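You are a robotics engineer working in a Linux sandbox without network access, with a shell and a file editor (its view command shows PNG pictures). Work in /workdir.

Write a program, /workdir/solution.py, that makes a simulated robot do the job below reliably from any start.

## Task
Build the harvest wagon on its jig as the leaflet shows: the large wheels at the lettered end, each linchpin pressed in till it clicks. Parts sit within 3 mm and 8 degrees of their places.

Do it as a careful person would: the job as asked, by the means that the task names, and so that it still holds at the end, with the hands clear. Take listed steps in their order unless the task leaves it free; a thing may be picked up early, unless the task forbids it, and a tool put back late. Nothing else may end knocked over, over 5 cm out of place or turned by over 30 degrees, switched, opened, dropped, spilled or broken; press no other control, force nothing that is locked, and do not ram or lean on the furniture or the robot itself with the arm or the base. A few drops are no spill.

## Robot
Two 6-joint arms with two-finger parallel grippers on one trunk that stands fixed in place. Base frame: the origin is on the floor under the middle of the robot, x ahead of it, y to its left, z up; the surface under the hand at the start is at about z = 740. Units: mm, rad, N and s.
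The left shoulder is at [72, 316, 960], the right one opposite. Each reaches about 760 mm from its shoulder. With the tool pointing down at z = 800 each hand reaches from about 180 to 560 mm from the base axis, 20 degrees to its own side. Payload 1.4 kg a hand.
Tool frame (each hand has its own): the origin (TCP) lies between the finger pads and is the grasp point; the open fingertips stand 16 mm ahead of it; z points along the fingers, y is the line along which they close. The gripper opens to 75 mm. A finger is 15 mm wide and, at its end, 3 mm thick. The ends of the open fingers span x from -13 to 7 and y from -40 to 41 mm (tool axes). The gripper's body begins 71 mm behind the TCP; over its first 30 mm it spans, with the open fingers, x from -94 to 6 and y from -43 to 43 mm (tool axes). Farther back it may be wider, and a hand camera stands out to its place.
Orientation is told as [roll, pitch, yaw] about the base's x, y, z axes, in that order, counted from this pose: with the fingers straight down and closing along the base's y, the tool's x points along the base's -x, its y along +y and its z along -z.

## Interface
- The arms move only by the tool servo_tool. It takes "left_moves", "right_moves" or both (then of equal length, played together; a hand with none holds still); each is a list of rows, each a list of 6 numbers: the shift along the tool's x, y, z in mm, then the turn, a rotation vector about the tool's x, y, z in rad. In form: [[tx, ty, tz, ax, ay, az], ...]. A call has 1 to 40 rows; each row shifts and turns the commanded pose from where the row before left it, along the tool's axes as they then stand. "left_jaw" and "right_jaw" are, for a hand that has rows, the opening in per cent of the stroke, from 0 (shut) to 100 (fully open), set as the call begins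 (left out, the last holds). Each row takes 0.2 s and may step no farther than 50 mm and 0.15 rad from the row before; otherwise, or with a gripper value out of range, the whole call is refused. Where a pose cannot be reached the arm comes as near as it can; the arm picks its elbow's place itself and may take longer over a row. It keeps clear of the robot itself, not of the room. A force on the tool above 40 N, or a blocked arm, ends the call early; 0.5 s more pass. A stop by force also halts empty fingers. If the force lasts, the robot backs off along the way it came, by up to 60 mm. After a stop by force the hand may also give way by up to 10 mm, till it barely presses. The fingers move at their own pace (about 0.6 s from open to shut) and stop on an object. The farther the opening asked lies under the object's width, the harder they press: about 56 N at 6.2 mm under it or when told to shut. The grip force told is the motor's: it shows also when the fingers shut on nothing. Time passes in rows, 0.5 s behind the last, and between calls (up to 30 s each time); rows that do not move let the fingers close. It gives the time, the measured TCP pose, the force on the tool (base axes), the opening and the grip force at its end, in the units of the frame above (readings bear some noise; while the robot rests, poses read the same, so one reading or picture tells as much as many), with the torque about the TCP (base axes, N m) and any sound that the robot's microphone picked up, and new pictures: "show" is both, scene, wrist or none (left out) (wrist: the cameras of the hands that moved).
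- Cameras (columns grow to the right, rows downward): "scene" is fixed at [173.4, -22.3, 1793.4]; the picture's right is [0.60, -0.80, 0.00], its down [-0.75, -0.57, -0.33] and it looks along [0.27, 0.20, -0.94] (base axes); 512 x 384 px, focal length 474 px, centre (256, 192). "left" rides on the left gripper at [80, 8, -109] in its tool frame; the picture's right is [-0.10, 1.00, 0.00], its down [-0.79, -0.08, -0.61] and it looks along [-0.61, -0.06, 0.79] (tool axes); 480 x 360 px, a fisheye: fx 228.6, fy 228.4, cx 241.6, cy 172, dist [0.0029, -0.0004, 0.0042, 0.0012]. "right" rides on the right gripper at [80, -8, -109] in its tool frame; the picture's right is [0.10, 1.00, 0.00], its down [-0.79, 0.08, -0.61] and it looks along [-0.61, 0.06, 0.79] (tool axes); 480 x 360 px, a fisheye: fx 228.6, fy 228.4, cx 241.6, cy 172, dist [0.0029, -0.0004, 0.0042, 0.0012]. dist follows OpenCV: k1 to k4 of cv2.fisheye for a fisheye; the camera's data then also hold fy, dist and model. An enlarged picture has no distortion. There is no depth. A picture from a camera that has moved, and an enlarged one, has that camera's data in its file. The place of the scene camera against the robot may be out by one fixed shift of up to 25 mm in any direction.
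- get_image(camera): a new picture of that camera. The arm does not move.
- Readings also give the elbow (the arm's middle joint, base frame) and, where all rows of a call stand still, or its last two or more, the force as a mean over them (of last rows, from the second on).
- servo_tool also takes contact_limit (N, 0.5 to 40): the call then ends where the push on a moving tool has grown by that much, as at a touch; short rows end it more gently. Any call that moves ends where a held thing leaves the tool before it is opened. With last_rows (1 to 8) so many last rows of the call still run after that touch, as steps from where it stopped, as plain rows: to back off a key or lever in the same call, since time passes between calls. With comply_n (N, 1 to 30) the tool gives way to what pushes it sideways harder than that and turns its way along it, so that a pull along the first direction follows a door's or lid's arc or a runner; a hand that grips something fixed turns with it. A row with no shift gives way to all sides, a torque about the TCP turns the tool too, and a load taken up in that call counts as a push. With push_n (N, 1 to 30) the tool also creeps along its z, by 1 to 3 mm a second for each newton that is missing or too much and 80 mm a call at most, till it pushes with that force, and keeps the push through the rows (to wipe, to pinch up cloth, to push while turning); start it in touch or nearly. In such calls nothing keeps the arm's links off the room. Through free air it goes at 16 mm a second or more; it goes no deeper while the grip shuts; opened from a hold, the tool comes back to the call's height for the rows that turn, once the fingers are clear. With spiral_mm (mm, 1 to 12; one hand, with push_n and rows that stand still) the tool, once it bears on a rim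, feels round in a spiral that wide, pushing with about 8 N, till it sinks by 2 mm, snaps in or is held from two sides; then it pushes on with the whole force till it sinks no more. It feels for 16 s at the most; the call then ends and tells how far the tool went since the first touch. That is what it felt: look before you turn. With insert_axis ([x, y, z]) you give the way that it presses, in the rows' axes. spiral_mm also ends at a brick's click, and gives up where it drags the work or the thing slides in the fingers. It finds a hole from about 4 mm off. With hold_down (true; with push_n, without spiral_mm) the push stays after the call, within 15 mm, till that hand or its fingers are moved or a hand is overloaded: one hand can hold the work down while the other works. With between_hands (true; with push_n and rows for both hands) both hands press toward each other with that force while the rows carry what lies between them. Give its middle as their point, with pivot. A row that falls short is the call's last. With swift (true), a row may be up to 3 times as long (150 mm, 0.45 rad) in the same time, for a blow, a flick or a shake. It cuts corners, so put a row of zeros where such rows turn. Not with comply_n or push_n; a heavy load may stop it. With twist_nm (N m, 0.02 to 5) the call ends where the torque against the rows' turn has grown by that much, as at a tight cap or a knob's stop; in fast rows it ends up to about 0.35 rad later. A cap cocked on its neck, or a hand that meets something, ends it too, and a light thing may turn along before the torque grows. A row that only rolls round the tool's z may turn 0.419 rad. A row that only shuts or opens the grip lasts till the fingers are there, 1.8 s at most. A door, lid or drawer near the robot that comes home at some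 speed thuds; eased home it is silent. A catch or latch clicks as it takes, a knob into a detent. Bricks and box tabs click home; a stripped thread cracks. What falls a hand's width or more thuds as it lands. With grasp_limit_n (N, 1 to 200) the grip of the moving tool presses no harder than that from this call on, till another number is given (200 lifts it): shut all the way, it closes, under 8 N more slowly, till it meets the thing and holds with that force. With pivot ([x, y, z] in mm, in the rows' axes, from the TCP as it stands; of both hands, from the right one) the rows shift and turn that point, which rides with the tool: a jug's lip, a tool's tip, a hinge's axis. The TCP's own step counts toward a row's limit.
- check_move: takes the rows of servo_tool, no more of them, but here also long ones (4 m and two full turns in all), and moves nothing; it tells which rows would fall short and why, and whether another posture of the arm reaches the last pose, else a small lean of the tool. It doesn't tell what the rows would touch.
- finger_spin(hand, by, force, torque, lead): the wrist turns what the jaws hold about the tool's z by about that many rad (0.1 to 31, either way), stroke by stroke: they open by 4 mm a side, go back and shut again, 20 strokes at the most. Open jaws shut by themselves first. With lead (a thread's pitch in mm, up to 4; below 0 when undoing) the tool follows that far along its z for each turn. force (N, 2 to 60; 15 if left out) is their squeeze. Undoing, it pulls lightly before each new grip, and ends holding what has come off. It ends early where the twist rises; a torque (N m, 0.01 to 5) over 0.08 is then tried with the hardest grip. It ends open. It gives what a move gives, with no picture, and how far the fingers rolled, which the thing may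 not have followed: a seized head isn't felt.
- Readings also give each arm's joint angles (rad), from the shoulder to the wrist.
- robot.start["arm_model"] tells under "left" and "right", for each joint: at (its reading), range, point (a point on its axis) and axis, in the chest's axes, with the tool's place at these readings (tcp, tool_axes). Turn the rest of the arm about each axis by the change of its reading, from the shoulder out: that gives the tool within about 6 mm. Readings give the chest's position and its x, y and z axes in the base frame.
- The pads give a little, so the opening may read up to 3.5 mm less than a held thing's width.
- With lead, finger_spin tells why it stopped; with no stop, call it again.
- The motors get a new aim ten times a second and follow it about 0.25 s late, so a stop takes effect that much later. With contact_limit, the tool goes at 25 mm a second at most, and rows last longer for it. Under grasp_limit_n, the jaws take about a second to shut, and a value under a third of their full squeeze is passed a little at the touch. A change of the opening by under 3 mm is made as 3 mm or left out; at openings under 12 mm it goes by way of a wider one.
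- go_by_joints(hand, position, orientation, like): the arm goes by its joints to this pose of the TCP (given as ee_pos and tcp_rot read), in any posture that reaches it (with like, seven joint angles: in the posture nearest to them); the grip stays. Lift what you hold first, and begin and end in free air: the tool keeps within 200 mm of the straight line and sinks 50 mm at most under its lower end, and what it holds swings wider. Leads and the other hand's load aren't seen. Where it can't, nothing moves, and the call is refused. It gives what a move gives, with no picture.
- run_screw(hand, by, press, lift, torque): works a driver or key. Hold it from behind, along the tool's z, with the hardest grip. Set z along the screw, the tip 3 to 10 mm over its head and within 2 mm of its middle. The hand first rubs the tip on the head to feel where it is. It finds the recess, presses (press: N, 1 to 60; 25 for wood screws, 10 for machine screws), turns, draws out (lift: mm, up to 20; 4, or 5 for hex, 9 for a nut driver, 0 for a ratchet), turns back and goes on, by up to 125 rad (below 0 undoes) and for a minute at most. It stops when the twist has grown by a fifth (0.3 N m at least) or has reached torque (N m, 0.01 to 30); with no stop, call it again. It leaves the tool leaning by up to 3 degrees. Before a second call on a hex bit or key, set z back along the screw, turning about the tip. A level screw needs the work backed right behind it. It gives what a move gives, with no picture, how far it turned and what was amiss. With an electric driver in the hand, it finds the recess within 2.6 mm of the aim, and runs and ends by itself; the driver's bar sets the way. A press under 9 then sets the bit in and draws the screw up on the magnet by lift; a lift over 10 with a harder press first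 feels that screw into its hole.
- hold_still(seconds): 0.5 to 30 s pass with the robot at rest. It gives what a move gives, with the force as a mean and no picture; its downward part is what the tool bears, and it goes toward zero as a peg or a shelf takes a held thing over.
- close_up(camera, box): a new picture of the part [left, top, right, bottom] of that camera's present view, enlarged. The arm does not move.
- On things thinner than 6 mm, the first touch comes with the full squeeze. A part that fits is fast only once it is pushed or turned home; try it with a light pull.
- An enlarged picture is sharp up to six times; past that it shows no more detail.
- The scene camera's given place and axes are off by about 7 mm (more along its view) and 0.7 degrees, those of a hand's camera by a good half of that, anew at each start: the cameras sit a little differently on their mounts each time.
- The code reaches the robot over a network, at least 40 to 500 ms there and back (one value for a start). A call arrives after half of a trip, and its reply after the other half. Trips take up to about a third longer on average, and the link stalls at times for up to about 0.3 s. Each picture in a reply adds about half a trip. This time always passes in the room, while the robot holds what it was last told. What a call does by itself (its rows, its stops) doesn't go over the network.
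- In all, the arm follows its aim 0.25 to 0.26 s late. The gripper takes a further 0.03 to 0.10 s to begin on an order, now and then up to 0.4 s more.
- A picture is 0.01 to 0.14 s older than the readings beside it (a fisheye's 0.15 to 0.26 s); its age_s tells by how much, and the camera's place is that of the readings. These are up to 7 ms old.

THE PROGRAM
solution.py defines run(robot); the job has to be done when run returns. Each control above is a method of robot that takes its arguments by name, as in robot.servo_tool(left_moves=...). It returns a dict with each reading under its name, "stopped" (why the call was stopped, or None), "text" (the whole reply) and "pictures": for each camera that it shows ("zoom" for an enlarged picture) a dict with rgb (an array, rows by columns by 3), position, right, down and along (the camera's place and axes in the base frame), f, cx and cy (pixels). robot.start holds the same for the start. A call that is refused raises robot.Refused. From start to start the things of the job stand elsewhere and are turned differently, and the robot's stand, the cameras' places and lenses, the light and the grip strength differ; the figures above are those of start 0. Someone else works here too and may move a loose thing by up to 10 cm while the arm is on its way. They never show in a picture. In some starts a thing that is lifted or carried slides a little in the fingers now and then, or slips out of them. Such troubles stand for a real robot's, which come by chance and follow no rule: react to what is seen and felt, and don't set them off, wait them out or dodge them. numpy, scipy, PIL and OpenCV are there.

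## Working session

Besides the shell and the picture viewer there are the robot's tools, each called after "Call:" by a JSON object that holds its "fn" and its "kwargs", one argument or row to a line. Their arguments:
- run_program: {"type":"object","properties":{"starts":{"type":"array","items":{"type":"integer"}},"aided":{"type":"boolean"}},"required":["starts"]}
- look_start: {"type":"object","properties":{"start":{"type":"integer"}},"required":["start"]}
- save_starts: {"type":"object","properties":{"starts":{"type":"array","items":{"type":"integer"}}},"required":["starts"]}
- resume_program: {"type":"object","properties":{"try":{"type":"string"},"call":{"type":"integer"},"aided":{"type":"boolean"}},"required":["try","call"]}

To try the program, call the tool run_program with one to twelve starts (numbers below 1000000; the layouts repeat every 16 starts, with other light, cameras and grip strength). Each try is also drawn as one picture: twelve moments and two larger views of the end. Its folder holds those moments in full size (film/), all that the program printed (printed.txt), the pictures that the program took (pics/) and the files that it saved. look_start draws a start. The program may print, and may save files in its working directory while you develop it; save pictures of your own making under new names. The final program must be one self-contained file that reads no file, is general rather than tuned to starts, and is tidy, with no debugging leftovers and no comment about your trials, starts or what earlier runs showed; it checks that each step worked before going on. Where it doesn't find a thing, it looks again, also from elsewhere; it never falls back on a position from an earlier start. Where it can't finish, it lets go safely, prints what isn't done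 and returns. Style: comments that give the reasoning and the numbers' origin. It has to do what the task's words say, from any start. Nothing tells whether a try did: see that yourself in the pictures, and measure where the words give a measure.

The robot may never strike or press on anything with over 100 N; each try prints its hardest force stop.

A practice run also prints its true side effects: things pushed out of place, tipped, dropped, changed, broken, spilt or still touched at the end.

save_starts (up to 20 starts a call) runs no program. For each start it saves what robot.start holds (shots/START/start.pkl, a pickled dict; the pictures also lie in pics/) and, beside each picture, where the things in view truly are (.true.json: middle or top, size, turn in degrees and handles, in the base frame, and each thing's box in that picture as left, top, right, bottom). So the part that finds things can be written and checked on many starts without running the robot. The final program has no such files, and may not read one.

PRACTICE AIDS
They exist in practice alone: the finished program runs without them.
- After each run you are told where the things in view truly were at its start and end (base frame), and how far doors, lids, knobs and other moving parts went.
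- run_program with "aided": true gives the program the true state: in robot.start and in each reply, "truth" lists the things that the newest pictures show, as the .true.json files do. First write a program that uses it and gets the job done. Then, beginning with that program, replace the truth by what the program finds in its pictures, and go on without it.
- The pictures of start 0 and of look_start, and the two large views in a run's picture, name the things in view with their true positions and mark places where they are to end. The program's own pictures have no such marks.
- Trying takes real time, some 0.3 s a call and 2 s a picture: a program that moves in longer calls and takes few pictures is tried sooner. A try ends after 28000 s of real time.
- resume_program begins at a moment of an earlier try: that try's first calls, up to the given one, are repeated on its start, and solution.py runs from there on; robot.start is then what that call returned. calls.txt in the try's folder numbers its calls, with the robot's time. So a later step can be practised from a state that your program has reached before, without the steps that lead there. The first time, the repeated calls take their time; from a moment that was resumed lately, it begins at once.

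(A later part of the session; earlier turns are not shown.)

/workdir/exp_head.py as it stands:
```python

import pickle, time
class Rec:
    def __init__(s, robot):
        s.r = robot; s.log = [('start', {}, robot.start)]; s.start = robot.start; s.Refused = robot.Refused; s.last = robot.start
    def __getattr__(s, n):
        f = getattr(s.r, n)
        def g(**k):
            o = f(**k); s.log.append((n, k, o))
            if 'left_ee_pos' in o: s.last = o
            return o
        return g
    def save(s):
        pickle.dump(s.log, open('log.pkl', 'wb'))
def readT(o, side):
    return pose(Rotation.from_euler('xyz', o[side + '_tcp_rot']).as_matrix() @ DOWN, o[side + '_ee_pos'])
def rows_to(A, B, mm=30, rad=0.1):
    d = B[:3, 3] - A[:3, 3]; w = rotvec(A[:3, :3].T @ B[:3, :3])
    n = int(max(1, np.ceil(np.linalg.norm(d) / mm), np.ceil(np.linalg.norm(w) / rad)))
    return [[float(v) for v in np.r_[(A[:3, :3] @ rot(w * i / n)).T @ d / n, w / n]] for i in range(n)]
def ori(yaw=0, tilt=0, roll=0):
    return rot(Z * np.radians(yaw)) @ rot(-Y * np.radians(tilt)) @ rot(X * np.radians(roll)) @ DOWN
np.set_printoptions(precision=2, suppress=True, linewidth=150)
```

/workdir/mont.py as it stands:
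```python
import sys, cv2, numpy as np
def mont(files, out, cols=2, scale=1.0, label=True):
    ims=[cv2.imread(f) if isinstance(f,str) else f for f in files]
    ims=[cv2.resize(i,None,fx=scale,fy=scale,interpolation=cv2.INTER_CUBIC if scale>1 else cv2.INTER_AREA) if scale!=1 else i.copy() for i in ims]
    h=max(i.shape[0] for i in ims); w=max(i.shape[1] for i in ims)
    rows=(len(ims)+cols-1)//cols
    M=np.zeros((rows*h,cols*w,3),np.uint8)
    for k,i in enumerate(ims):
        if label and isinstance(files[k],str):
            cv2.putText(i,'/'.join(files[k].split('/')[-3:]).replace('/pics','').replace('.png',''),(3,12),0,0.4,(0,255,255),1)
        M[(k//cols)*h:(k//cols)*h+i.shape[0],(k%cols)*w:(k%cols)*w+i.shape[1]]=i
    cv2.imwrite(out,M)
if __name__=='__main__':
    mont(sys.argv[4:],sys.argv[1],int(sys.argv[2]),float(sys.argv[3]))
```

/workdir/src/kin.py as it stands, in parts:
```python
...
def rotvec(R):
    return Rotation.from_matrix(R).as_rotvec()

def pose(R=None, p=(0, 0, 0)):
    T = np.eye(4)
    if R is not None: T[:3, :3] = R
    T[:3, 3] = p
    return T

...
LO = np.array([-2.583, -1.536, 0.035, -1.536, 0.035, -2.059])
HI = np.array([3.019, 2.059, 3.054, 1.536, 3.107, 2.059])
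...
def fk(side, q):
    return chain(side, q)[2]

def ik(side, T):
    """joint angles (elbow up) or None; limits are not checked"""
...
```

View /workdir/v/a.png

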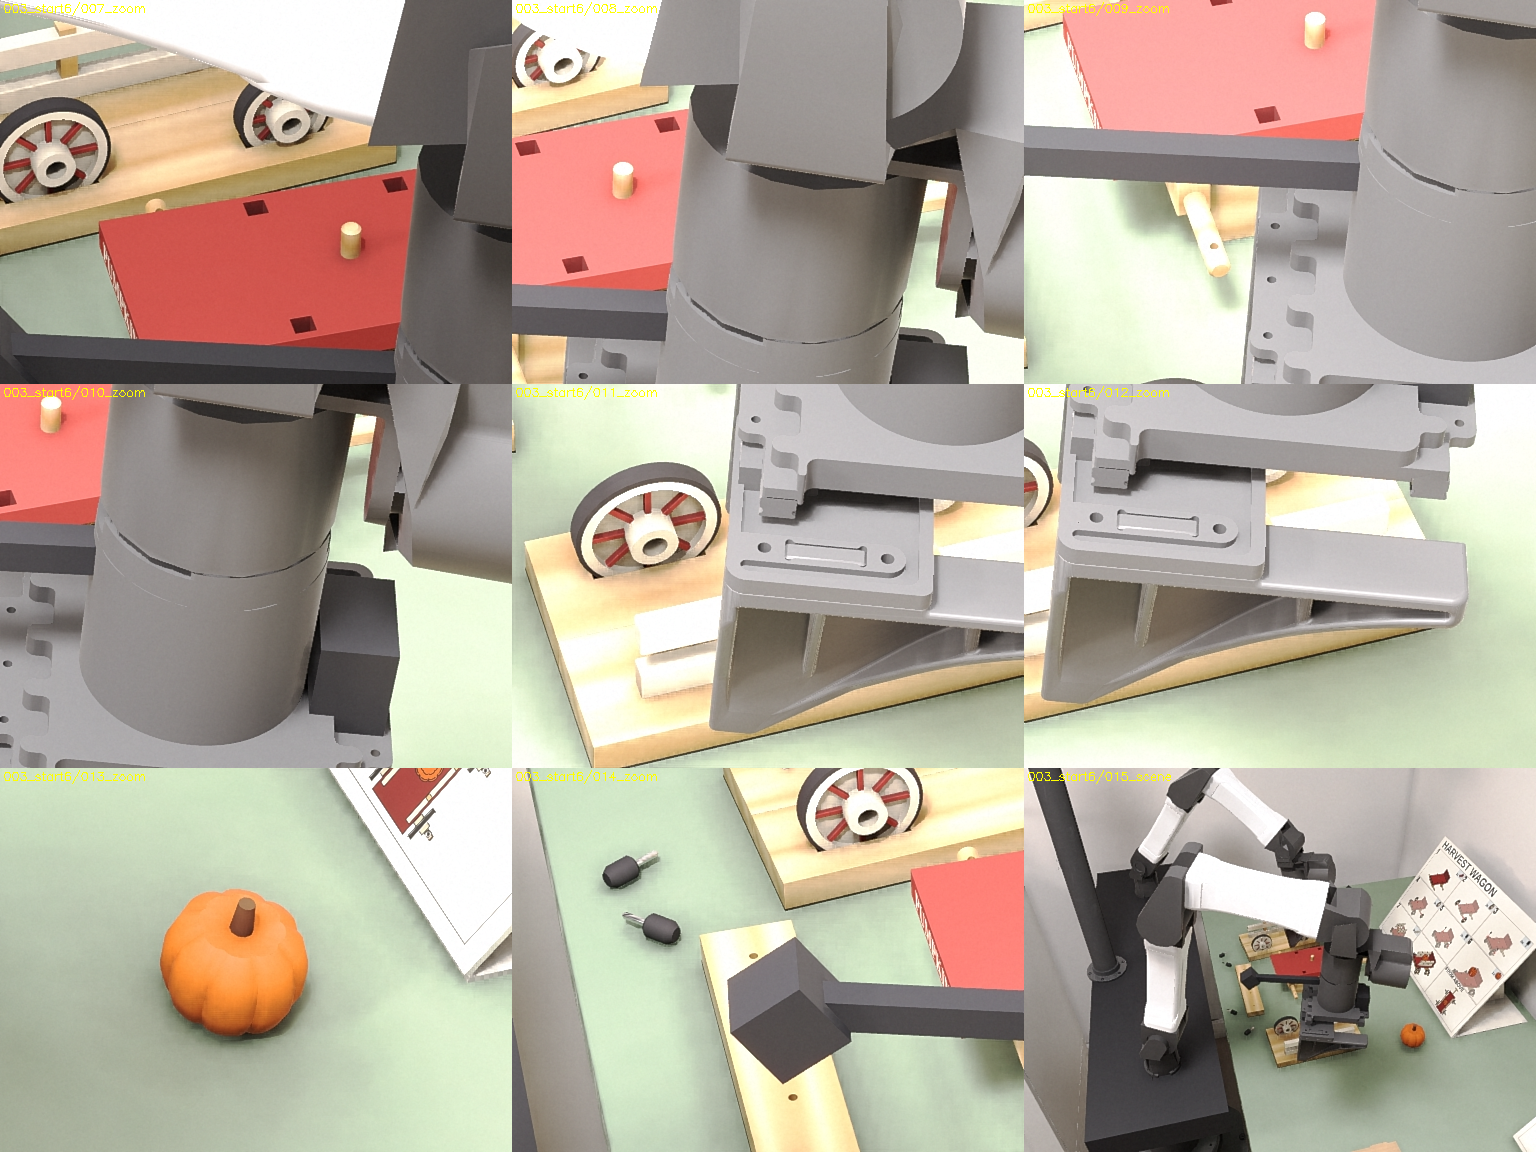

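View /workdir/v/b.png

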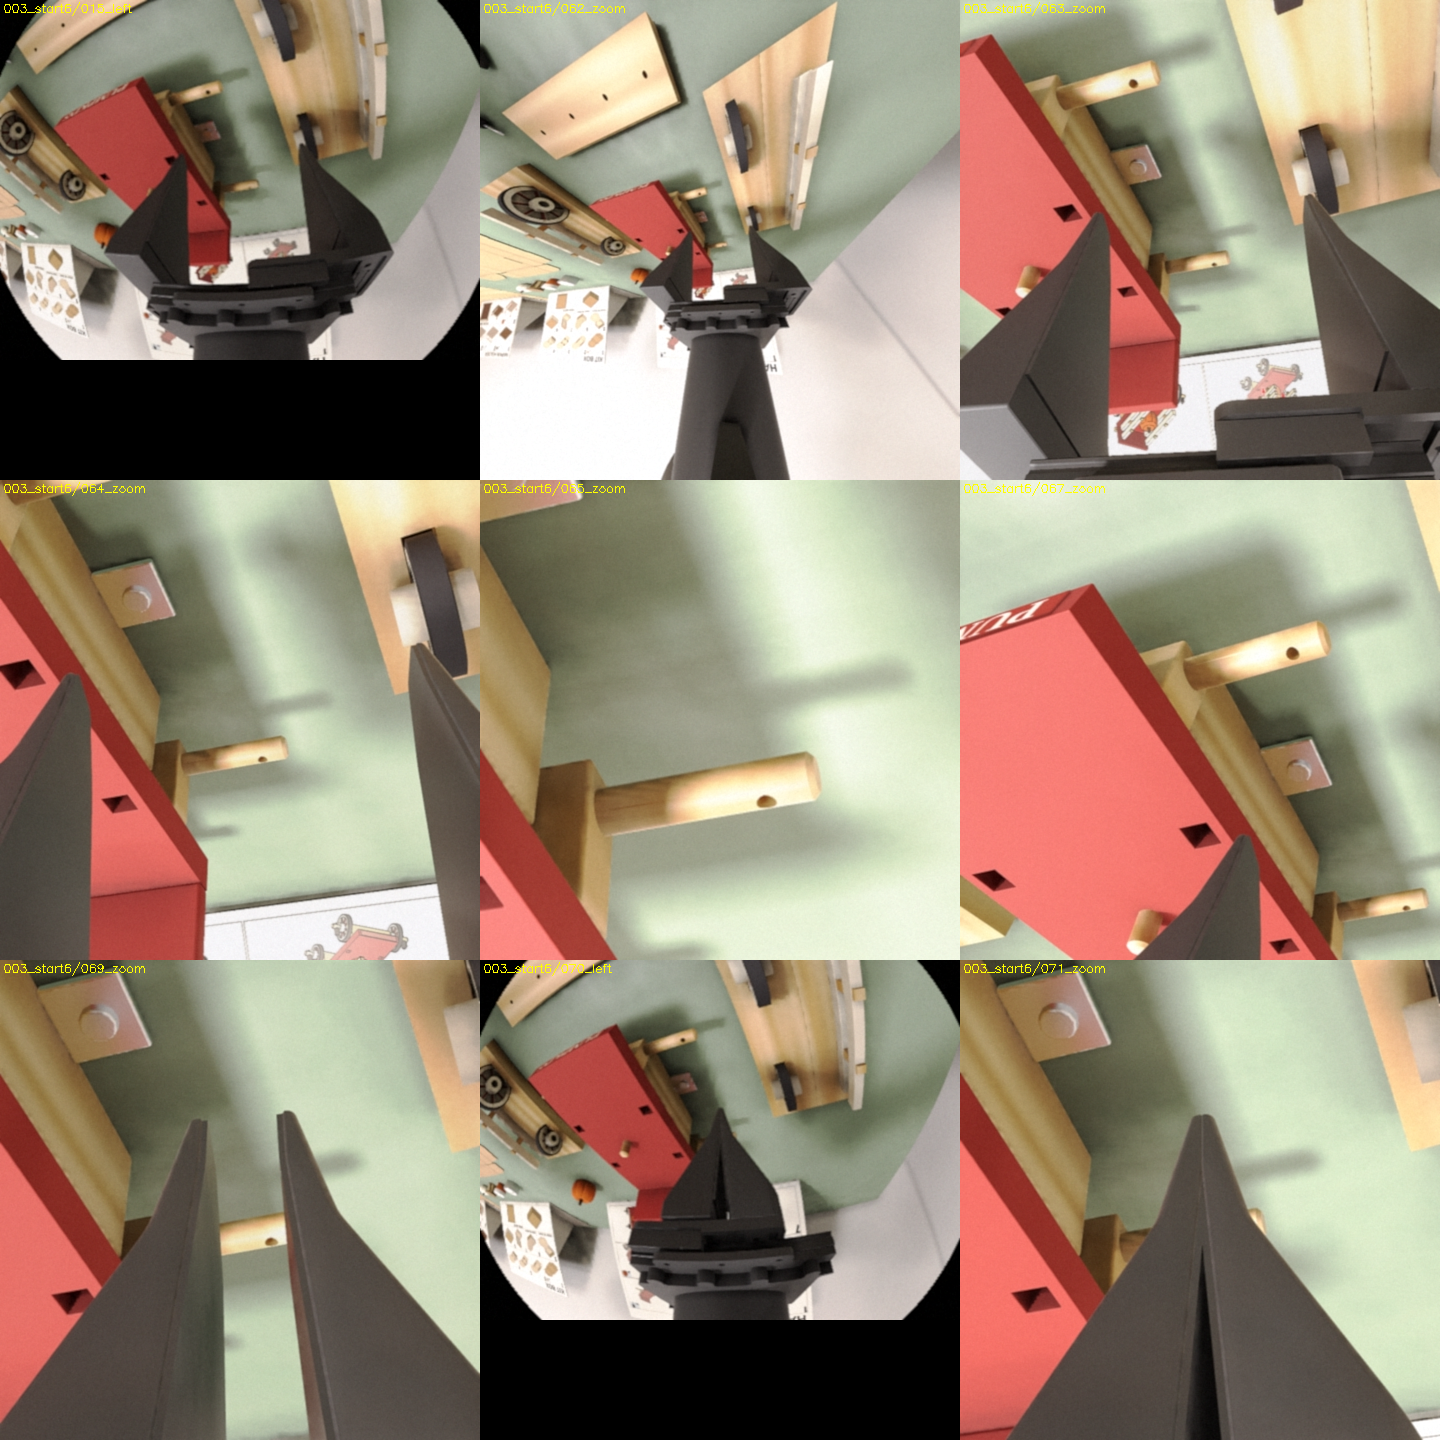

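```bash
cd /workdir; cat >> exp_head.py <<'EOF'
def proj(c, P):
    d = np.atleast_2d(P) - c['position']; x = d @ c['right']; y = d @ c['down']; z = d @ c['along']
    if c.get('model') == 'fisheye':
        r = np.hypot(x, y) + 1e-9; t = np.arctan2(r, z); k = c['dist']
        td = t * (1 + k[0] * t**2 + k[1] * t**4 + k[2] * t**6 + k[3] * t**8)
        return np.c_[c['cx'] + c['f'] * td * x / r, c['cy'] + c['fy'] * td * y / r]
    return np.c_[c['cx'] + c['f'] * x / z, c['cy'] + c['f'] * y / z]
def zbox(c, P, w):
    u, v = proj(c, P)[0]; H_, W_ = c['rgb'].shape[:2]; h = w * 0.75 if W_ == 512 else w
    u = np.clip(u, w / 2, W_ - w / 2); v = np.clip(v, h / 2, H_ - h / 2)
    return [int(u - w / 2), int(v - h / 2), int(u + w / 2), int(v + h / 2)]
class Mover:
    def __init__(s, R):
        s.R = R; s.cmd = {k: readT(R.start, k) for k in ('left', 'right')}
    def go(s, side, T, mm=30, rad=0.1, quiet=False, hold=0, **k):
        o = s.R.servo_tool(**{side + '_moves': rows_to(s.cmd[side], T, mm, rad) + [[0.0] * 6] * hold}, **k); s.cmd[side] = T
        M = readT(o, side)
        if not quiet: print(len(s.R.log) - 1, side, T[:3, 3], 'err', M[:3, 3] - T[:3, 3], np.degrees(rotvec(M[:3, :3] @ T[:3, :3].T)), o['stopped'], o['clock'], o[side + '_ft_force'], o[side + '_opening'])
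        return o
EOF
cat > e2.py <<'EOF'
def run(robot):
    R = Rec(robot); M = Mover(R)
    try:
        M.go('right', pose(ori(-90), (20, -560, 1000)))
        M.go('left', pose(ori(60), (150, 550, 1000)))
        c = R.get_image(camera='scene')['pictures']['scene']
        for P, w in [((450, -30, 790), 130), ((390, -60, 780), 86), ((500, -60, 780), 86), ((330, -194, 770), 86), ((430, -200, 770), 86), ((380, 140, 770), 110), ((230, -110, 745), 86)]:
            R.close_up(camera='scene', box=zbox(c, P, w))
        W = np.array([450, -30, 790.])
        for side, views in (('left', [((400, 60, 870), 0, 0, 0), ((450, 0, 880), -30, 10, 0), ((380, 60, 830), -10, 20, 0), ((450, 60, 850), -90, 20, 0), ((400, 40, 850), -90, 35, 0), ((500, 40, 860), -40, 30, 0), ((420, -30, 900), -40, -10, 0), ((350, 0, 850), 20, 20, 0)]),
                            ('right', [((400, -110, 870), 0, 0, 0), ((450, -60, 880), 30, 10, 0), ((380, -110, 830), 10, 20, 0), ((450, -120, 850), 90, 20, 0), ((500, -100, 860), 40, 30, 0), ((420, -30, 900), 40, -10, 0), ((480, -100, 860), 110, 10, 0)])):
            for p, yaw, tilt, roll in views:
                T = pose(ori(yaw, tilt, roll), p); q = ik(side, T)
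                if q is None or (q < LO).any() or (q > HI).any(): print('skip', p, q); continue
                up = M.cmd[side].copy(); up[2, 3] = max(up[2, 3], 900); M.go(side, up, quiet=True)
                M.go(side, pose(T[:3, :3], (p[0], p[1], 900)), quiet=True)
                c = M.go(side, T, show='wrist', hold=2)['pictures'][side]
                s = 1 if side == 'left' else -1
                R.close_up(camera=side, box=zbox(c, W, 240))
                R.close_up(camera=side, box=zbox(c, (385, -30 + 65 * s, 770), 90))
                R.close_up(camera=side, box=zbox(c, (495, -30 + 65 * s, 770), 90))
            s = 1 if side == 'left' else -1
            up = M.cmd[side].copy(); up[2, 3] = 950; M.go(side, up, quiet=True)
            M.go(side, pose(ori(s * 20), (300, 300 * s, 950)))
            if side == 'left':
                for p, yaw, tilt, t in [((340, 110, 830), 0, 0, (331, 103, 775)), ((340, 100, 830), -90, 15, (331, 103, 775)), ((380, 150, 830), -80, 20, (383, 169, 769)), ((400, 170, 830), 0, 10, (383, 169, 769)), ((440, 100, 825), 45, 20, (441, 114, 769)), ((240, 100, 800), -30, 0, (230, 100, 745))]:
                    T = pose(ori(yaw, tilt, 0), p); q = ik(side, T)
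                    if q is None or (q < LO).any() or (q > HI).any(): print('skip', p, q); continue
                    up = M.cmd[side].copy(); up[2, 3] = max(up[2, 3], 900); M.go(side, up, quiet=True)
                    M.go(side, pose(T[:3, :3], (p[0], p[1], 900)), quiet=True)
                    c = M.go(side, T, show='wrist', hold=2)['pictures'][side]
                    R.close_up(camera=side, box=zbox(c, t, 200))
                    R.close_up(camera=side, box=zbox(c, t, 90))
                up = M.cmd[side].copy(); up[2, 3] = 950; M.go(side, up, quiet=True)
                M.go('left', pose(ori(20), (250, 400, 1000)))
                M.go('right', pose(ori(0), (300, -300, 950)))
    finally:
        R.save()
EOF
cat src/kin.py exp_head.py e2.py > solution.py
```

```text
(no output)
```

Call:
{"fn": "run_program", "kwargs": {
  "starts": [6]
}}

```text
start 6: the program ran to its end; ended at 121 s after 125 calls; force stops 0; side effects: none; picture: runs/004_start6/film.png
truly, at the start (base frame, mm): large wheel middle [331.0, 103.0, 775.0], turned -174.0 degrees; small wheel middle [441.0, 114.0, 769.0], turned 6.0 degrees; stake side middle [383.0, 169.0, 769.0], turned -84.0 degrees; large wheel middle [324.0, -194.0, 775.0], turned -178.0 degrees; small wheel middle [434.0, -190.0, 769.0], turned 2.0 degrees; stake side middle [384.0, -252.0, 769.0], turned -88.0 degrees; wagon pumpkin middle [591.0, -276.0, 766.0], turned -6.0 degrees; linchpin middle [230.0, 120.0, 745.0], turned 28.0 degrees; linchpin middle [231.0, 79.0, 745.0], turned 137.0 degrees; linchpin middle [216.0, -92.0, 745.0], turned 137.0 degrees; linchpin middle [246.0, -161.0, 745.0], turned 35.0 degrees; linchpin block middle [270.0, -30.0, 748.0], turned -90.0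 degrees; wagon bed middle [457.0, -30.0, 805.0], turned -90.0 degrees; wheel rack middle [383.0, -222.0, 748.0], turned -88.0 degrees; wheel rack middle [386.0, 139.0, 748.0], turned -84.0 degrees
truly, at the end (base frame, mm): large wheel middle [331.0, 103.0, 775.0], turned -174.0 degrees; small wheel middle [441.0, 114.0, 769.0], turned 6.0 degrees; stake side middle [383.0, 169.0, 769.0], turned -84.0 degrees; large wheel middle [324.0, -194.0, 775.0], turned -178.0 degrees; small wheel middle [434.0, -190.0, 769.0], turned 2.0 degrees; stake side middle [384.0, -252.0, 769.0], turned -88.0 degrees; wagon pumpkin middle [591.0, -276.0, 766.0], turned -6.0 degrees; linchpin middle [216.0, -92.0, 745.0], turned 137.0 degrees; linchpin middle [246.0, -161.0, 745.0], turned 35.0 degrees; linchpin block middle [270.0, -30.0, 748.0], turned -90.0 degrees; wheel rack middle [383.0, -222.0, 748.0], turned -88.0 degrees; wagon bed middle [457.0, -30.0, 805.0], turned -90.0 degrees; wheel rack middle [386.0, 139.0, 748.0], turned -84.0 degrees
truly, parts that move: brown kit box right front ear turns from 90 (shut) to 0 (open) degrees: -0 at the start, -0 to -0 on the way, -0 at the end; brown kit box inner wall turns from 90 (shut) to 0 (open) degrees: 0 at the start, 0 to 0 on the way, 0 at the end; brown kit box wall top turns from 90 (shut) to 0 (open) degrees: -0 at the start, -0 to -0 on the way, -0 at the end
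0.5, -1.2, 2.7] 75.2
13 left [400.  60. 870.] err [-179.9 -190.3   10.1] [ -0.58   1.73 -19.18] None 13.2 [1.9, -2.5, 0.1] 75.2
19 left [450.   0. 880.] err [-230.5 -134.1   11.7] [ 3.1  10.06  8.07] None 16.7 [2.3, -3.6, -0.2] 75.2
25 left [380.  60. 830.] err [-243.2 -145.9   51.8] [2.57 9.98 7.56] None 20.9 [0.8, 0.2, 1.2] 75.2
31 left [450.  60. 850.] err [-238.2 -134.3   38.2] [2.72 9.51 7.77] None 27.6 [0.8, -0.5, 0.2] 75.2
37 left [400.  40. 850.] err [-236.8 -142.7   46.8] [ 2.5  10.03  7.63] None 32.0 [0.7, 0.5, 0.6] 75.2
43 left [500.  40. 860.] err [-239.3 -129.4   29.5] [2.6  9.94 7.5 ] None 37.5 [0.9, -0.2, 1.1] 75.2
skip (420, -30, 900) None
49 left [350.   0. 850.] err [-188.3 -131.6   39.5] [ 1.28  7.01 -8.58] None 42.9 [1.2, -3.5, 1.0] 75.2
54 left [300. 300. 950.] err [-133.2 -128.2   -0.2] [ 0.47  6.39 -8.76] None 47.6 [2.0, -2.6, 1.3] 75.2
57 left [340. 110. 830.] err [-172.3 -130.    48.9] [ 0.39  6.87 -8.46] None 51.5 [1.0, -1.2, 1.1] 75.2
62 left [340. 100. 830.] err [-175.4 -130.    50.2] [ 0.22  6.86 -8.61] None 58.6 [0.9, -0.1, 1.3] 75.2
67 left [380. 150. 830.] err [-167.5 -137.4   45.3] [ 0.5   6.82 -8.52] None 63.1 [0.4, -0.3, 0.7] 75.2
72 left [400. 170. 830.] err [-166.3 -141.7   42.5] [ 0.15  7.15 -8.86] None 70.0 [0.7, 0.8, 1.1] 75.2
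77 left [440. 100. 825.] err [-178.7 -146.    39.5] [ 0.15  7.   -8.89] None 75.7 [1.0, -0.2, 0.5] 75.2
82 left [240. 100. 800.] err [-174.5 -114.5   81.5] [ 0.22  6.72 -8.43] None 82.2 [1.2, 3.6, 1.3] 75.2
86 left [ 250.  400. 1000.] err [-149.2 -327.1   26.2] [ -2.48   6.66 -43.52] None 85.7 [0.0, -1.9, 0.6] 75.2
87 right [ 300. -300.  950.] err [-147.8  178.9   37.9] [-0.25 -0.32 14.32] None 88.1 [0.4, -0.9, -4.4] 75.2
90 right [ 400. -110.  870.] err [-247.8   -8.4   91.1] [ 0.07 -0.57 14.5 ] None 91.0 [-0.2, -0.3, 0.8] 75.2
96 right [450. -60. 880.] err [-300.4  -59.4   84.4] [ -4.11   8.97 -15.39] None 94.5 [1.3, 0.8, 0.2] 75.2
102 right [ 380. -110.  830.] err [-249.9  -14.3   85.6] [-4.61 19.29  4.49] None 98.3 [2.0, 1.4, 0.5] 75.2
108 right [ 450. -120.  850.] err [-247.5  -11.7   62.1] [-4.81 18.87  4.45] None 105.0 [2.4, 0.8, 1.0] 75.2
114 right [ 500. -100.  860.] err [-247.5   -2.3   43.3] [-4.24 19.4   5.08] None 110.5 [0.7, 0.4, -0.3] 75.2
skip (420, -30, 900) None
120 right [ 480. -100.  860.] err [-247.4   -6.7   49. ] [-4.6  19.34  4.6 ] None 116.8 [1.5, 1.9, 0.3] 75.2
125 right [ 300. -300.  950.] err [-100.1  129.3   39. ] [16.64 12.8  87.63] None 121.1 [1.1, 1.3, 0.6] 75.2
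```

```bash
cd /workdir; head -3 runs/004_start6/printed.txt; python3 - <<'EOF'
import pickle
L=pickle.load(open('runs/004_start6/log.pkl','rb'))
for i in (1,2): print(len(L[i][1].get('right_moves',L[i][1].get('left_moves'))),L[i][2]['text'],'\n')
print([k for k in L[1][2]])
EOF
P=runs/004_start6/pics;python3 mont.py v/a.png 3 1.0 $P/003_scene.png $P/00[4-9]_zoom.png $P/010_zoom.png
```

```text
1 right [  20. -560. 1000.] err [166.9 237.7  15.8] [-0.39 -0.54 56.2 ] None 2.0 [1.8, 0.4, 0.6] 75.2
2 left [ 150.  550. 1000.] err [  27.8 -162.1    8. ] [ -1.47   2.   -23.22] stopped in row 14 (left hand): the arm was blocked (forearm on something outside); the commanded pose is now the measured one 5.4 [0.5, -1.2, 2.7] 75.2
13 left [400.  60. 870.] err [-179.9 -190.3   10.1] [ -0.58   1.73 -19.18] None 13.2 [1.9, -2.5, 0.1] 75.2
16 clock: 2.0
left_ee_pos: [268.3, 57.3, 1007.3]
left_tcp_rot: [0.0, -0.009, -0.005]
left_ft_force: [-0.1, 0.9, 0.5]
left_wrist_torque: [-0.03, 0.02, 0.02]
left_opening: 75.2
left_finger_force: 0.2
left_joint angles: [0.77, 0.304, 0.0, 1.363, 1.468, 1.578, 0.764]
left_elbow: [130.8, 231.0, 1212.1]
right_ee_pos: [186.9, -322.3, 1015.8]
right_tcp_rot: [0.005, -0.01, -0.59]
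right_ft_force: [1.8, 0.4, 0.6]
right_wrist_torque: [-0.11, 0.0, 0.0]
right_opening: 75.2
right_finger_force: 0.0
right_joint angles: [-0.281, -0.386, 0.0, 1.99, 1.527, 1.569, 0.309]
right_elbow: [-16.0, -278.1, 1205.2]
right hand out of reach, approached as far as the arm can: row 7 (row 7: joint 4 at its end (1 is at the shoulder); short by 29.0 mm and 0.105 rad)
right joints allow a turn about the tool's z of: [0.175, -1.047]
chest position: [-0.0, -0.2, 960.0]
chest axes: [[1.0, 0.0, 0.0], [0.0, 1.0, 0.0], [0.0, 0.0, 1.0]] 

17 clock: 5.4
left_ee_pos: [177.8, 387.9, 1008.0]
left_tcp_rot: [0.009, 0.042, 0.642]
left_ft_force: [0.5, -1.2, 2.7]
left_wrist_torque: [-0.08, 0.1, -0.05]
left_opening: 75.2
left_finger_force: 0.1
left_joint angles: [-0.634, -0.265, 0.0, 1.951, 1.497, 1.58, 0.009]
left_elbow: [20.3, 271.3, 1215.0]
right_ee_pos: [187.2, -322.6, 1015.6]
right_tcp_rot: [0.005, -0.012, -0.59]
right_ft_force: [-0.5, 1.1, 0.5]
right_wrist_torque: [-0.04, 0.01, -0.06]
right_opening: 75.2
right_finger_force: 0.1
right_joint angles: [-0.281, -0.386, 0.0, 1.99, 1.525, 1.569, 0.309]
right_elbow: [-16.0, -278.1, 1205.2]
left joints allow a turn about the tool's z of: [1.571, -1.571]
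the left forearm leant on something, up to 42 N
chest position: [-0.0, -0.2, 960.0]
chest axes: [[1.0, 0.0001, 0.0], [-0.0001, 1.0, 0.0], [0.0, 0.0, 1.0]]
hardest press of base, trunk or arm so far: 40 N
stops so far: 1
stopped in row 14 (left hand): the arm was blocked (forearm on something outside); the commanded pose is now the measured one 

['stopped', 'text', 'clock', 'left_ee_pos', 'left_tcp_rot', 'left_ft_force', 'left_wrist_torque', 'left_opening', 'left_finger_force', 'left_joint angles', 'left_elbow', 'right_ee_pos', 'right_tcp_rot', 'right_ft_force', 'right_wrist_torque', 'right_opening', 'right_finger_force', 'right_joint angles', 'right_elbow', 'right hand out of reach, approached as far as the arm can', "right joints allow a turn about the tool's z of", 'chest position', 'chest axes', 'pictures'][ WARN:0@0.007] global loadsave.cpp:275 findDecoder imread_('runs/004_start6/pics/003_scene.png'): can't open/read file: check file path/integrity
Traceback (most recent call last):
  File "/workdir/mont.py", line 14, in <module>
    mont(sys.argv[4:],sys.argv[1],int(sys.argv[2]),float(sys.argv[3]))
    ~~~~^^^^^^^^^^^^^^^^^^^^^^^^^^^^^^^^^^^^^^^^^^^^^^^^^^^^^^^^^^^^^^
  File "/workdir/mont.py", line 4, in mont
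    ims=[cv2.resize(i,None,fx=scale,fy=scale,interpolation=cv2.INTER_CUBIC if scale>1 else cv2.INTER_AREA) if scale!=1 else i.copy() for i in ims]
                                                                                                                            ^^^^^^
AttributeError: 'NoneType' object has no attribute 'copy'
```

View /workdir/v/a.png

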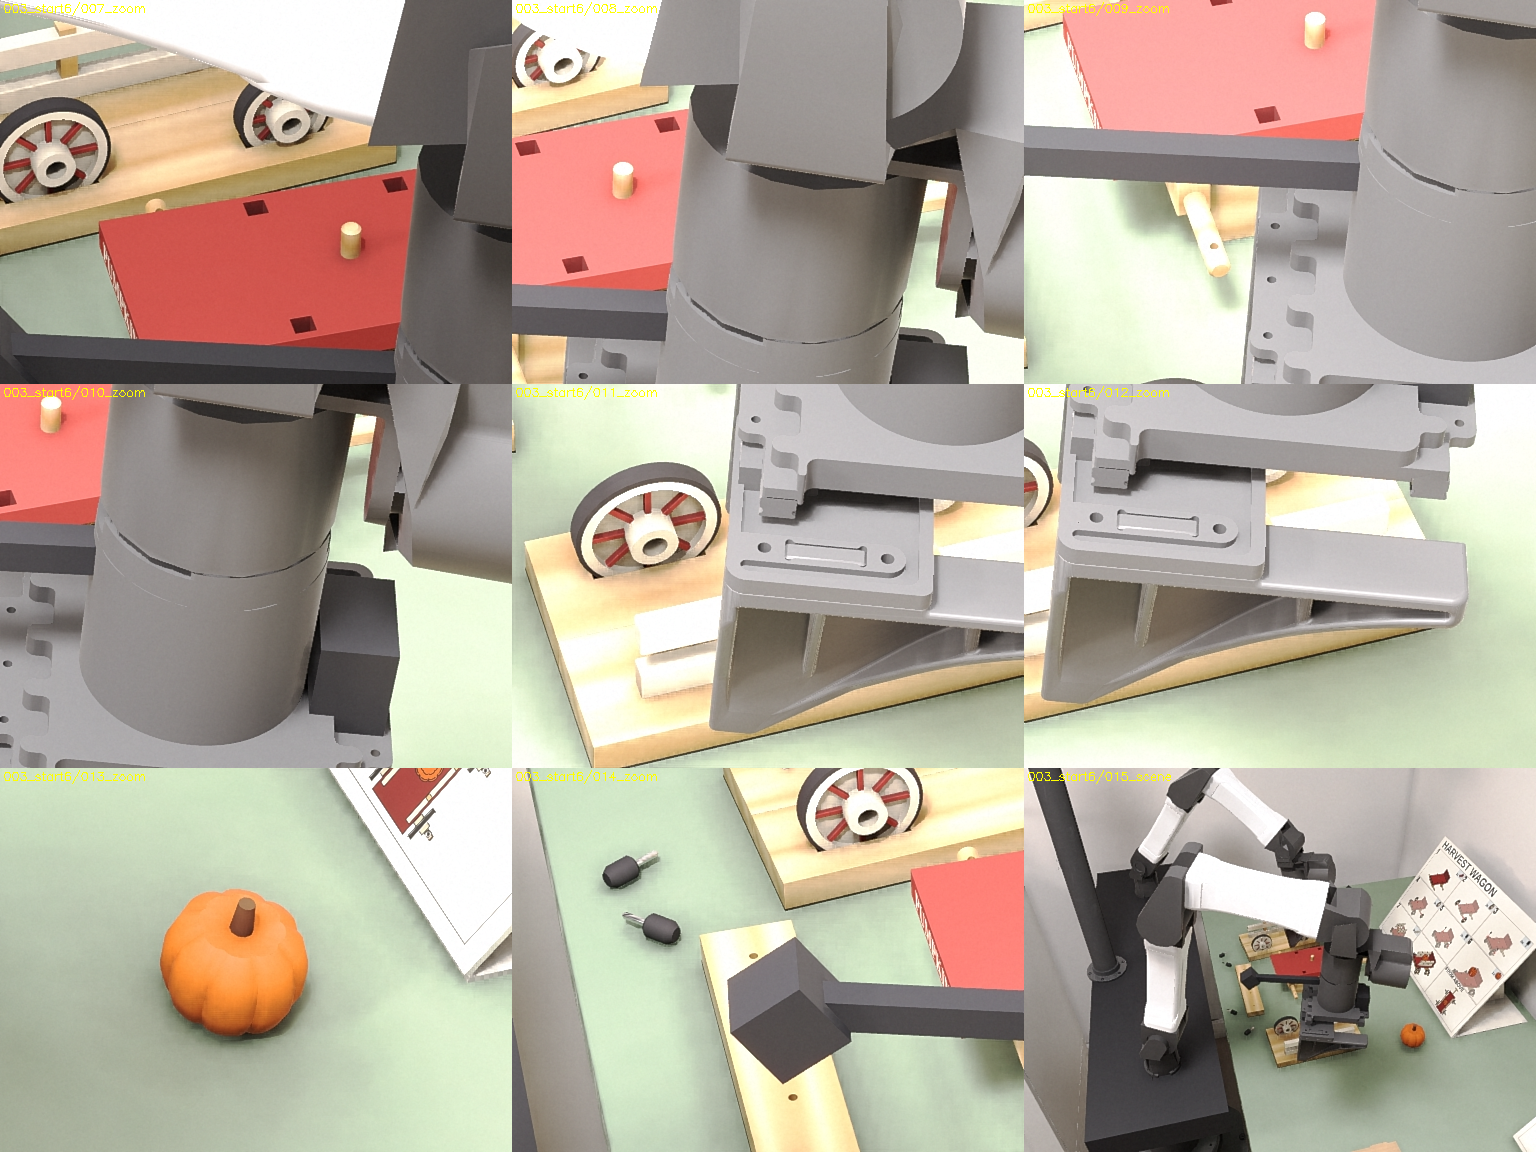

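```bash
cd /workdir
cat > lm.py <<'EOF'
import sys,pickle,cv2,glob
from mont import mont
run=glob.glob(f'runs/{int(sys.argv[1]):03d}_*')[0]
L=pickle.load(open(run+'/log.pkl','rb'))
ims=[]
for a in sys.argv[5:]:
    r=range(int(a.split('-')[0]),int(a.split('-')[-1])+1)
    for i in r:
        if i<len(L):
          for k,p in L[i][2].get('pictures',{}).items():
            im=p['rgb'][:,:,::-1].copy(); cv2.putText(im,f'{i} {k}',(3,14),0,0.5,(255,0,255),1); ims.append(im)
mont(ims,sys.argv[2],int(sys.argv[3]),float(sys.argv[4]))
EOF
cat >> exp_head.py <<'EOF'
    def goj(s, side, T, **k):
        a = ik(side, s.cmd[side]); b = ik(side, T)
        n = int(np.ceil(max(np.abs(b - a).max() / 0.08, np.linalg.norm(T[:3, 3] - s.cmd[side][:3, 3]) / 30, 1)))
        rows = []; A = s.cmd[side]
        for i in range(1, n + 1):
            B = fk(side, a + (b - a) * i / n); rows += rows_to(A, B, 49, 0.149); A = B
        while rows:
            o = s.R.servo_tool(**{side + '_moves': rows[:40]}); rows = rows[40:]
            if o['stopped'] or 'out of reach' in o['text']: raise RuntimeError(o['text'])
        s.cmd[side] = T
        return o
EOF
python3 - <<'EOF'
s=open('e2.py').read()
s=s.replace("M.go('right', pose(ori(-90), (20, -560, 1000)))","M.goj('right', pose(ori(-70), (140, -560, 1000)))")
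s=s.replace("M.go('left', pose(ori(60), (150, 550, 1000)))","M.goj('left', pose(ori(0), (280, 300, 1000)))")
s=s.replace("M.go(side, pose(T[:3, :3], (p[0], p[1], 900)), quiet=True)","M.goj(side, pose(T[:3, :3], (p[0], p[1], max(p[2],885))))").replace("max(up[2, 3], 900)","max(up[2, 3], 885)")
s=s.replace("M.go(side, pose(ori(s * 20), (300, 300 * s, 950)))","M.goj(side, pose(ori(0), (300, 300 * s, 950)))").replace("M.go('left', pose(ori(20), (250, 400, 1000)))","M.goj('left', pose(ori(0), (280, 300, 1000)))").replace("M.go('right', pose(ori(0)","M.goj('right', pose(ori(0)")
s=s.replace("up[2, 3] = 950","up[2, 3] = 885").replace("q = ik(side, T)","q = ik(side, pose(T[:3,:3],(p[0],p[1],max(p[2],885))))").replace("(q < LO).any() or (q > HI).any()","(q < LO+.03).any() or (q > HI-.03).any() or q[2]<.4")
open('e2.py','w').write(s)
EOF
cat src/kin.py exp_head.py e2.py > solution.py
```

```text
(no output)
```

Call:
{"fn": "run_program", "kwargs": {
  "starts": [6]
}}

```text
start 6: the program ran to its end; ended at 138 s after 125 calls; force stops 0; side effects: none; picture: runs/005_start6/film.png
truly, at the start (base frame, mm): large wheel middle [331.0, 103.0, 775.0], turned -174.0 degrees; small wheel middle [441.0, 114.0, 769.0], turned 6.0 degrees; stake side middle [383.0, 169.0, 769.0], turned -84.0 degrees; large wheel middle [324.0, -194.0, 775.0], turned -178.0 degrees; small wheel middle [434.0, -190.0, 769.0], turned 2.0 degrees; stake side middle [384.0, -252.0, 769.0], turned -88.0 degrees; wagon pumpkin middle [591.0, -276.0, 766.0], turned -6.0 degrees; linchpin middle [230.0, 120.0, 745.0], turned 28.0 degrees; linchpin middle [231.0, 79.0, 745.0], turned 137.0 degrees; linchpin middle [216.0, -92.0, 745.0], turned 137.0 degrees; linchpin middle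 [246.0, -161.0, 745.0], turned 35.0 degrees; linchpin block middle [270.0, -30.0, 748.0], turned -90.0 degrees; wagon bed middle [457.0, -30.0, 805.0], turned -90.0 degrees; wheel rack middle [383.0, -222.0, 748.0], turned -88.0 degrees; wheel rack middle [386.0, 139.0, 748.0], turned -84.0 degrees
truly, at the end (base frame, mm): large wheel middle [331.0, 103.0, 775.0], turned -174.0 degrees; small wheel middle [441.0, 114.0, 769.0], turned 6.0 degrees; stake side middle [383.0, 169.0, 769.0], turned -84.0 degrees; large wheel middle [324.0, -194.0, 775.0], turned -178.0 degrees; small wheel middle [434.0, -190.0, 769.0], turned 2.0 degrees; stake side middle [384.0, -252.0, 769.0], turned -88.0 degrees; wagon pumpkin middle [591.0, -276.0, 766.0], turned -6.0 degrees; linchpin middle [230.0, 120.0, 745.0], turned 28.0 degrees; linchpin middle [231.0, 79.0, 745.0], turned 137.0 degrees; linchpin middle [216.0, -92.0, 745.0], turned 137.0 degrees; linchpin middle [246.0, -161.0, 745.0], turned 35.0 degrees; wheel rack middle [383.0, -222.0, 748.0], turned -88.0 degrees; brown kit box inner wall middle [380.0, -518.0, 741.0], turned to 0.0 degrees (shut 90.0, open 0.0); wheel rack middle [386.0, 139.0, 748.0], turned -84.0 degrees; brown kit box wall top middle [380.0, -545.0, 741.0], turned to -0.0 degrees (shut 90.0, open 0.0); linchpin block middle [270.0, -30.0, 748.0], turned -90.0 degrees
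truly, parts that move: brown kit box right front ear turns from 90 (shut) to 0 (open) degrees: -0 at the start, -0 to -0 on the way, -0 at the end; brown kit box right side turns from 90 (shut) to 0 (open) degrees: 0 at the start, 0 to 0 on the way, 0 at the end; brown kit box wall top turns from 90 (shut) to 0 (open) degrees: -0 at the start, -0 to -0 on the way, -0 at the end; brown kit box front wall turns from 90 (shut) to 0 (open) degrees: -0 at the start, -0 to -0 on the way, -0 at the end; brown kit box inner wall turns from 90 (shut) to 0 (open) degrees: 0 at the start, 0 to 0 on the way, 0 at the end
13 left [400.  60. 870.] err [-0.2  0.6  3.6] [-0.   -0.4  -0.29] None 13.8 [-0.4, 0.9, 0.7] 75.2
19 left [450.   0. 880.] err [-1.4  1.3  0.7] [-0.15  0.19  0.45] None 18.2 [-0.4, 1.0, 0.2] 75.2
25 left [380.  60. 830.] err [-0.1 -0.4  2.8] [-0.05  0.01  0.01] None 24.4 [0.3, 0.1, 1.0] 75.2
31 left [450.  60. 850.] err [0.8 0.6 3.6] [ 0.12 -0.27  0.32] None 31.9 [0.0, 0.0, 1.3] 75.2
37 left [400.  40. 850.] err [0.8 0.4 1.9] [-0.01 -0.33  0.05] None 36.8 [0.2, -0.3, 0.1] 75.2
43 left [500.  40. 860.] err [-1.2 -2.3  2.9] [-0.31 -0.14 -0.59] None 42.3 [0.4, -0.4, 1.7] 75.2
skip (420, -30, 900) None
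49 left [350.   0. 850.] err [-0.7 -0.5  3.6] [-0.29  0.02 -0.27] None 49.2 [0.3, 0.1, 0.4] 75.2
57 left [340. 110. 830.] err [1.1 1.  2.1] [ 0.   -0.11  0.  ] None 58.8 [1.1, -1.3, 0.3] 75.2
62 left [340. 100. 830.] err [0.5 0.8 2.2] [ 0.1  -0.17  0.2 ] None 66.1 [-0.2, 0.2, 1.3] 75.2
67 left [380. 150. 830.] err [ 1.1 -0.9  3.4] [ 0.29 -0.33  0.15] None 70.4 [0.6, -0.4, 0.8] 75.2
72 left [400. 170. 830.] err [-0.1 -2.3  2.2] [-0.39  0.09 -0.24] None 77.3 [-0.5, -0.3, 1.0] 75.2
77 left [440. 100. 825.] err [-0.2 -0.4  2.8] [-0.28  0.13 -0.06] None 83.2 [0.5, 0.2, 0.3] 75.2
82 left [240. 100. 800.] err [0.2 0.5 2.4] [ 0.25 -0.14  0.49] None 89.5 [0.6, -0.3, 0.6] 75.2
90 right [ 400. -110.  870.] err [-0.8  0.6  3.9] [0.69 0.   0.17] None 101.9 [-0.7, 0.0, 0.8] 75.2
96 right [450. -60. 880.] err [-0.2 -1.2  3.7] [ 0.11  0.03 -0.3 ] None 106.4 [-0.8, -0.6, 0.4] 75.2
102 right [ 380. -110.  830.] err [1.  1.4 2.5] [ 0.31 -0.23  0.3 ] None 111.8 [0.8, 0.6, 1.3] 75.2
108 right [ 450. -120.  850.] err [-1.5 -1.2  4.2] [-0.18 -0.27  0.03] None 119.3 [-6.6, -2.1, 0.6] 75.2
114 right [ 500. -100.  860.] err [0.3 0.9 3.2] [ 0.35 -0.26  0.28] None 125.4 [-0.6, -0.4, 0.6] 75.2
skip (420, -30, 900) None
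120 right [ 480. -100.  860.] err [ 0.  -0.7  3.9] [-0.13 -0.23 -0.14] None 131.7 [0.1, 0.4, 0.6] 75.2
```

```bash
cd /workdir; python3 lm.py 5 v/a.png 3 1.0 4-10 32 33; python3 lm.py 5 v/b.png 3 1.0 58 59 63 64 68 69 78 79 84
```

```text
(no output)
```

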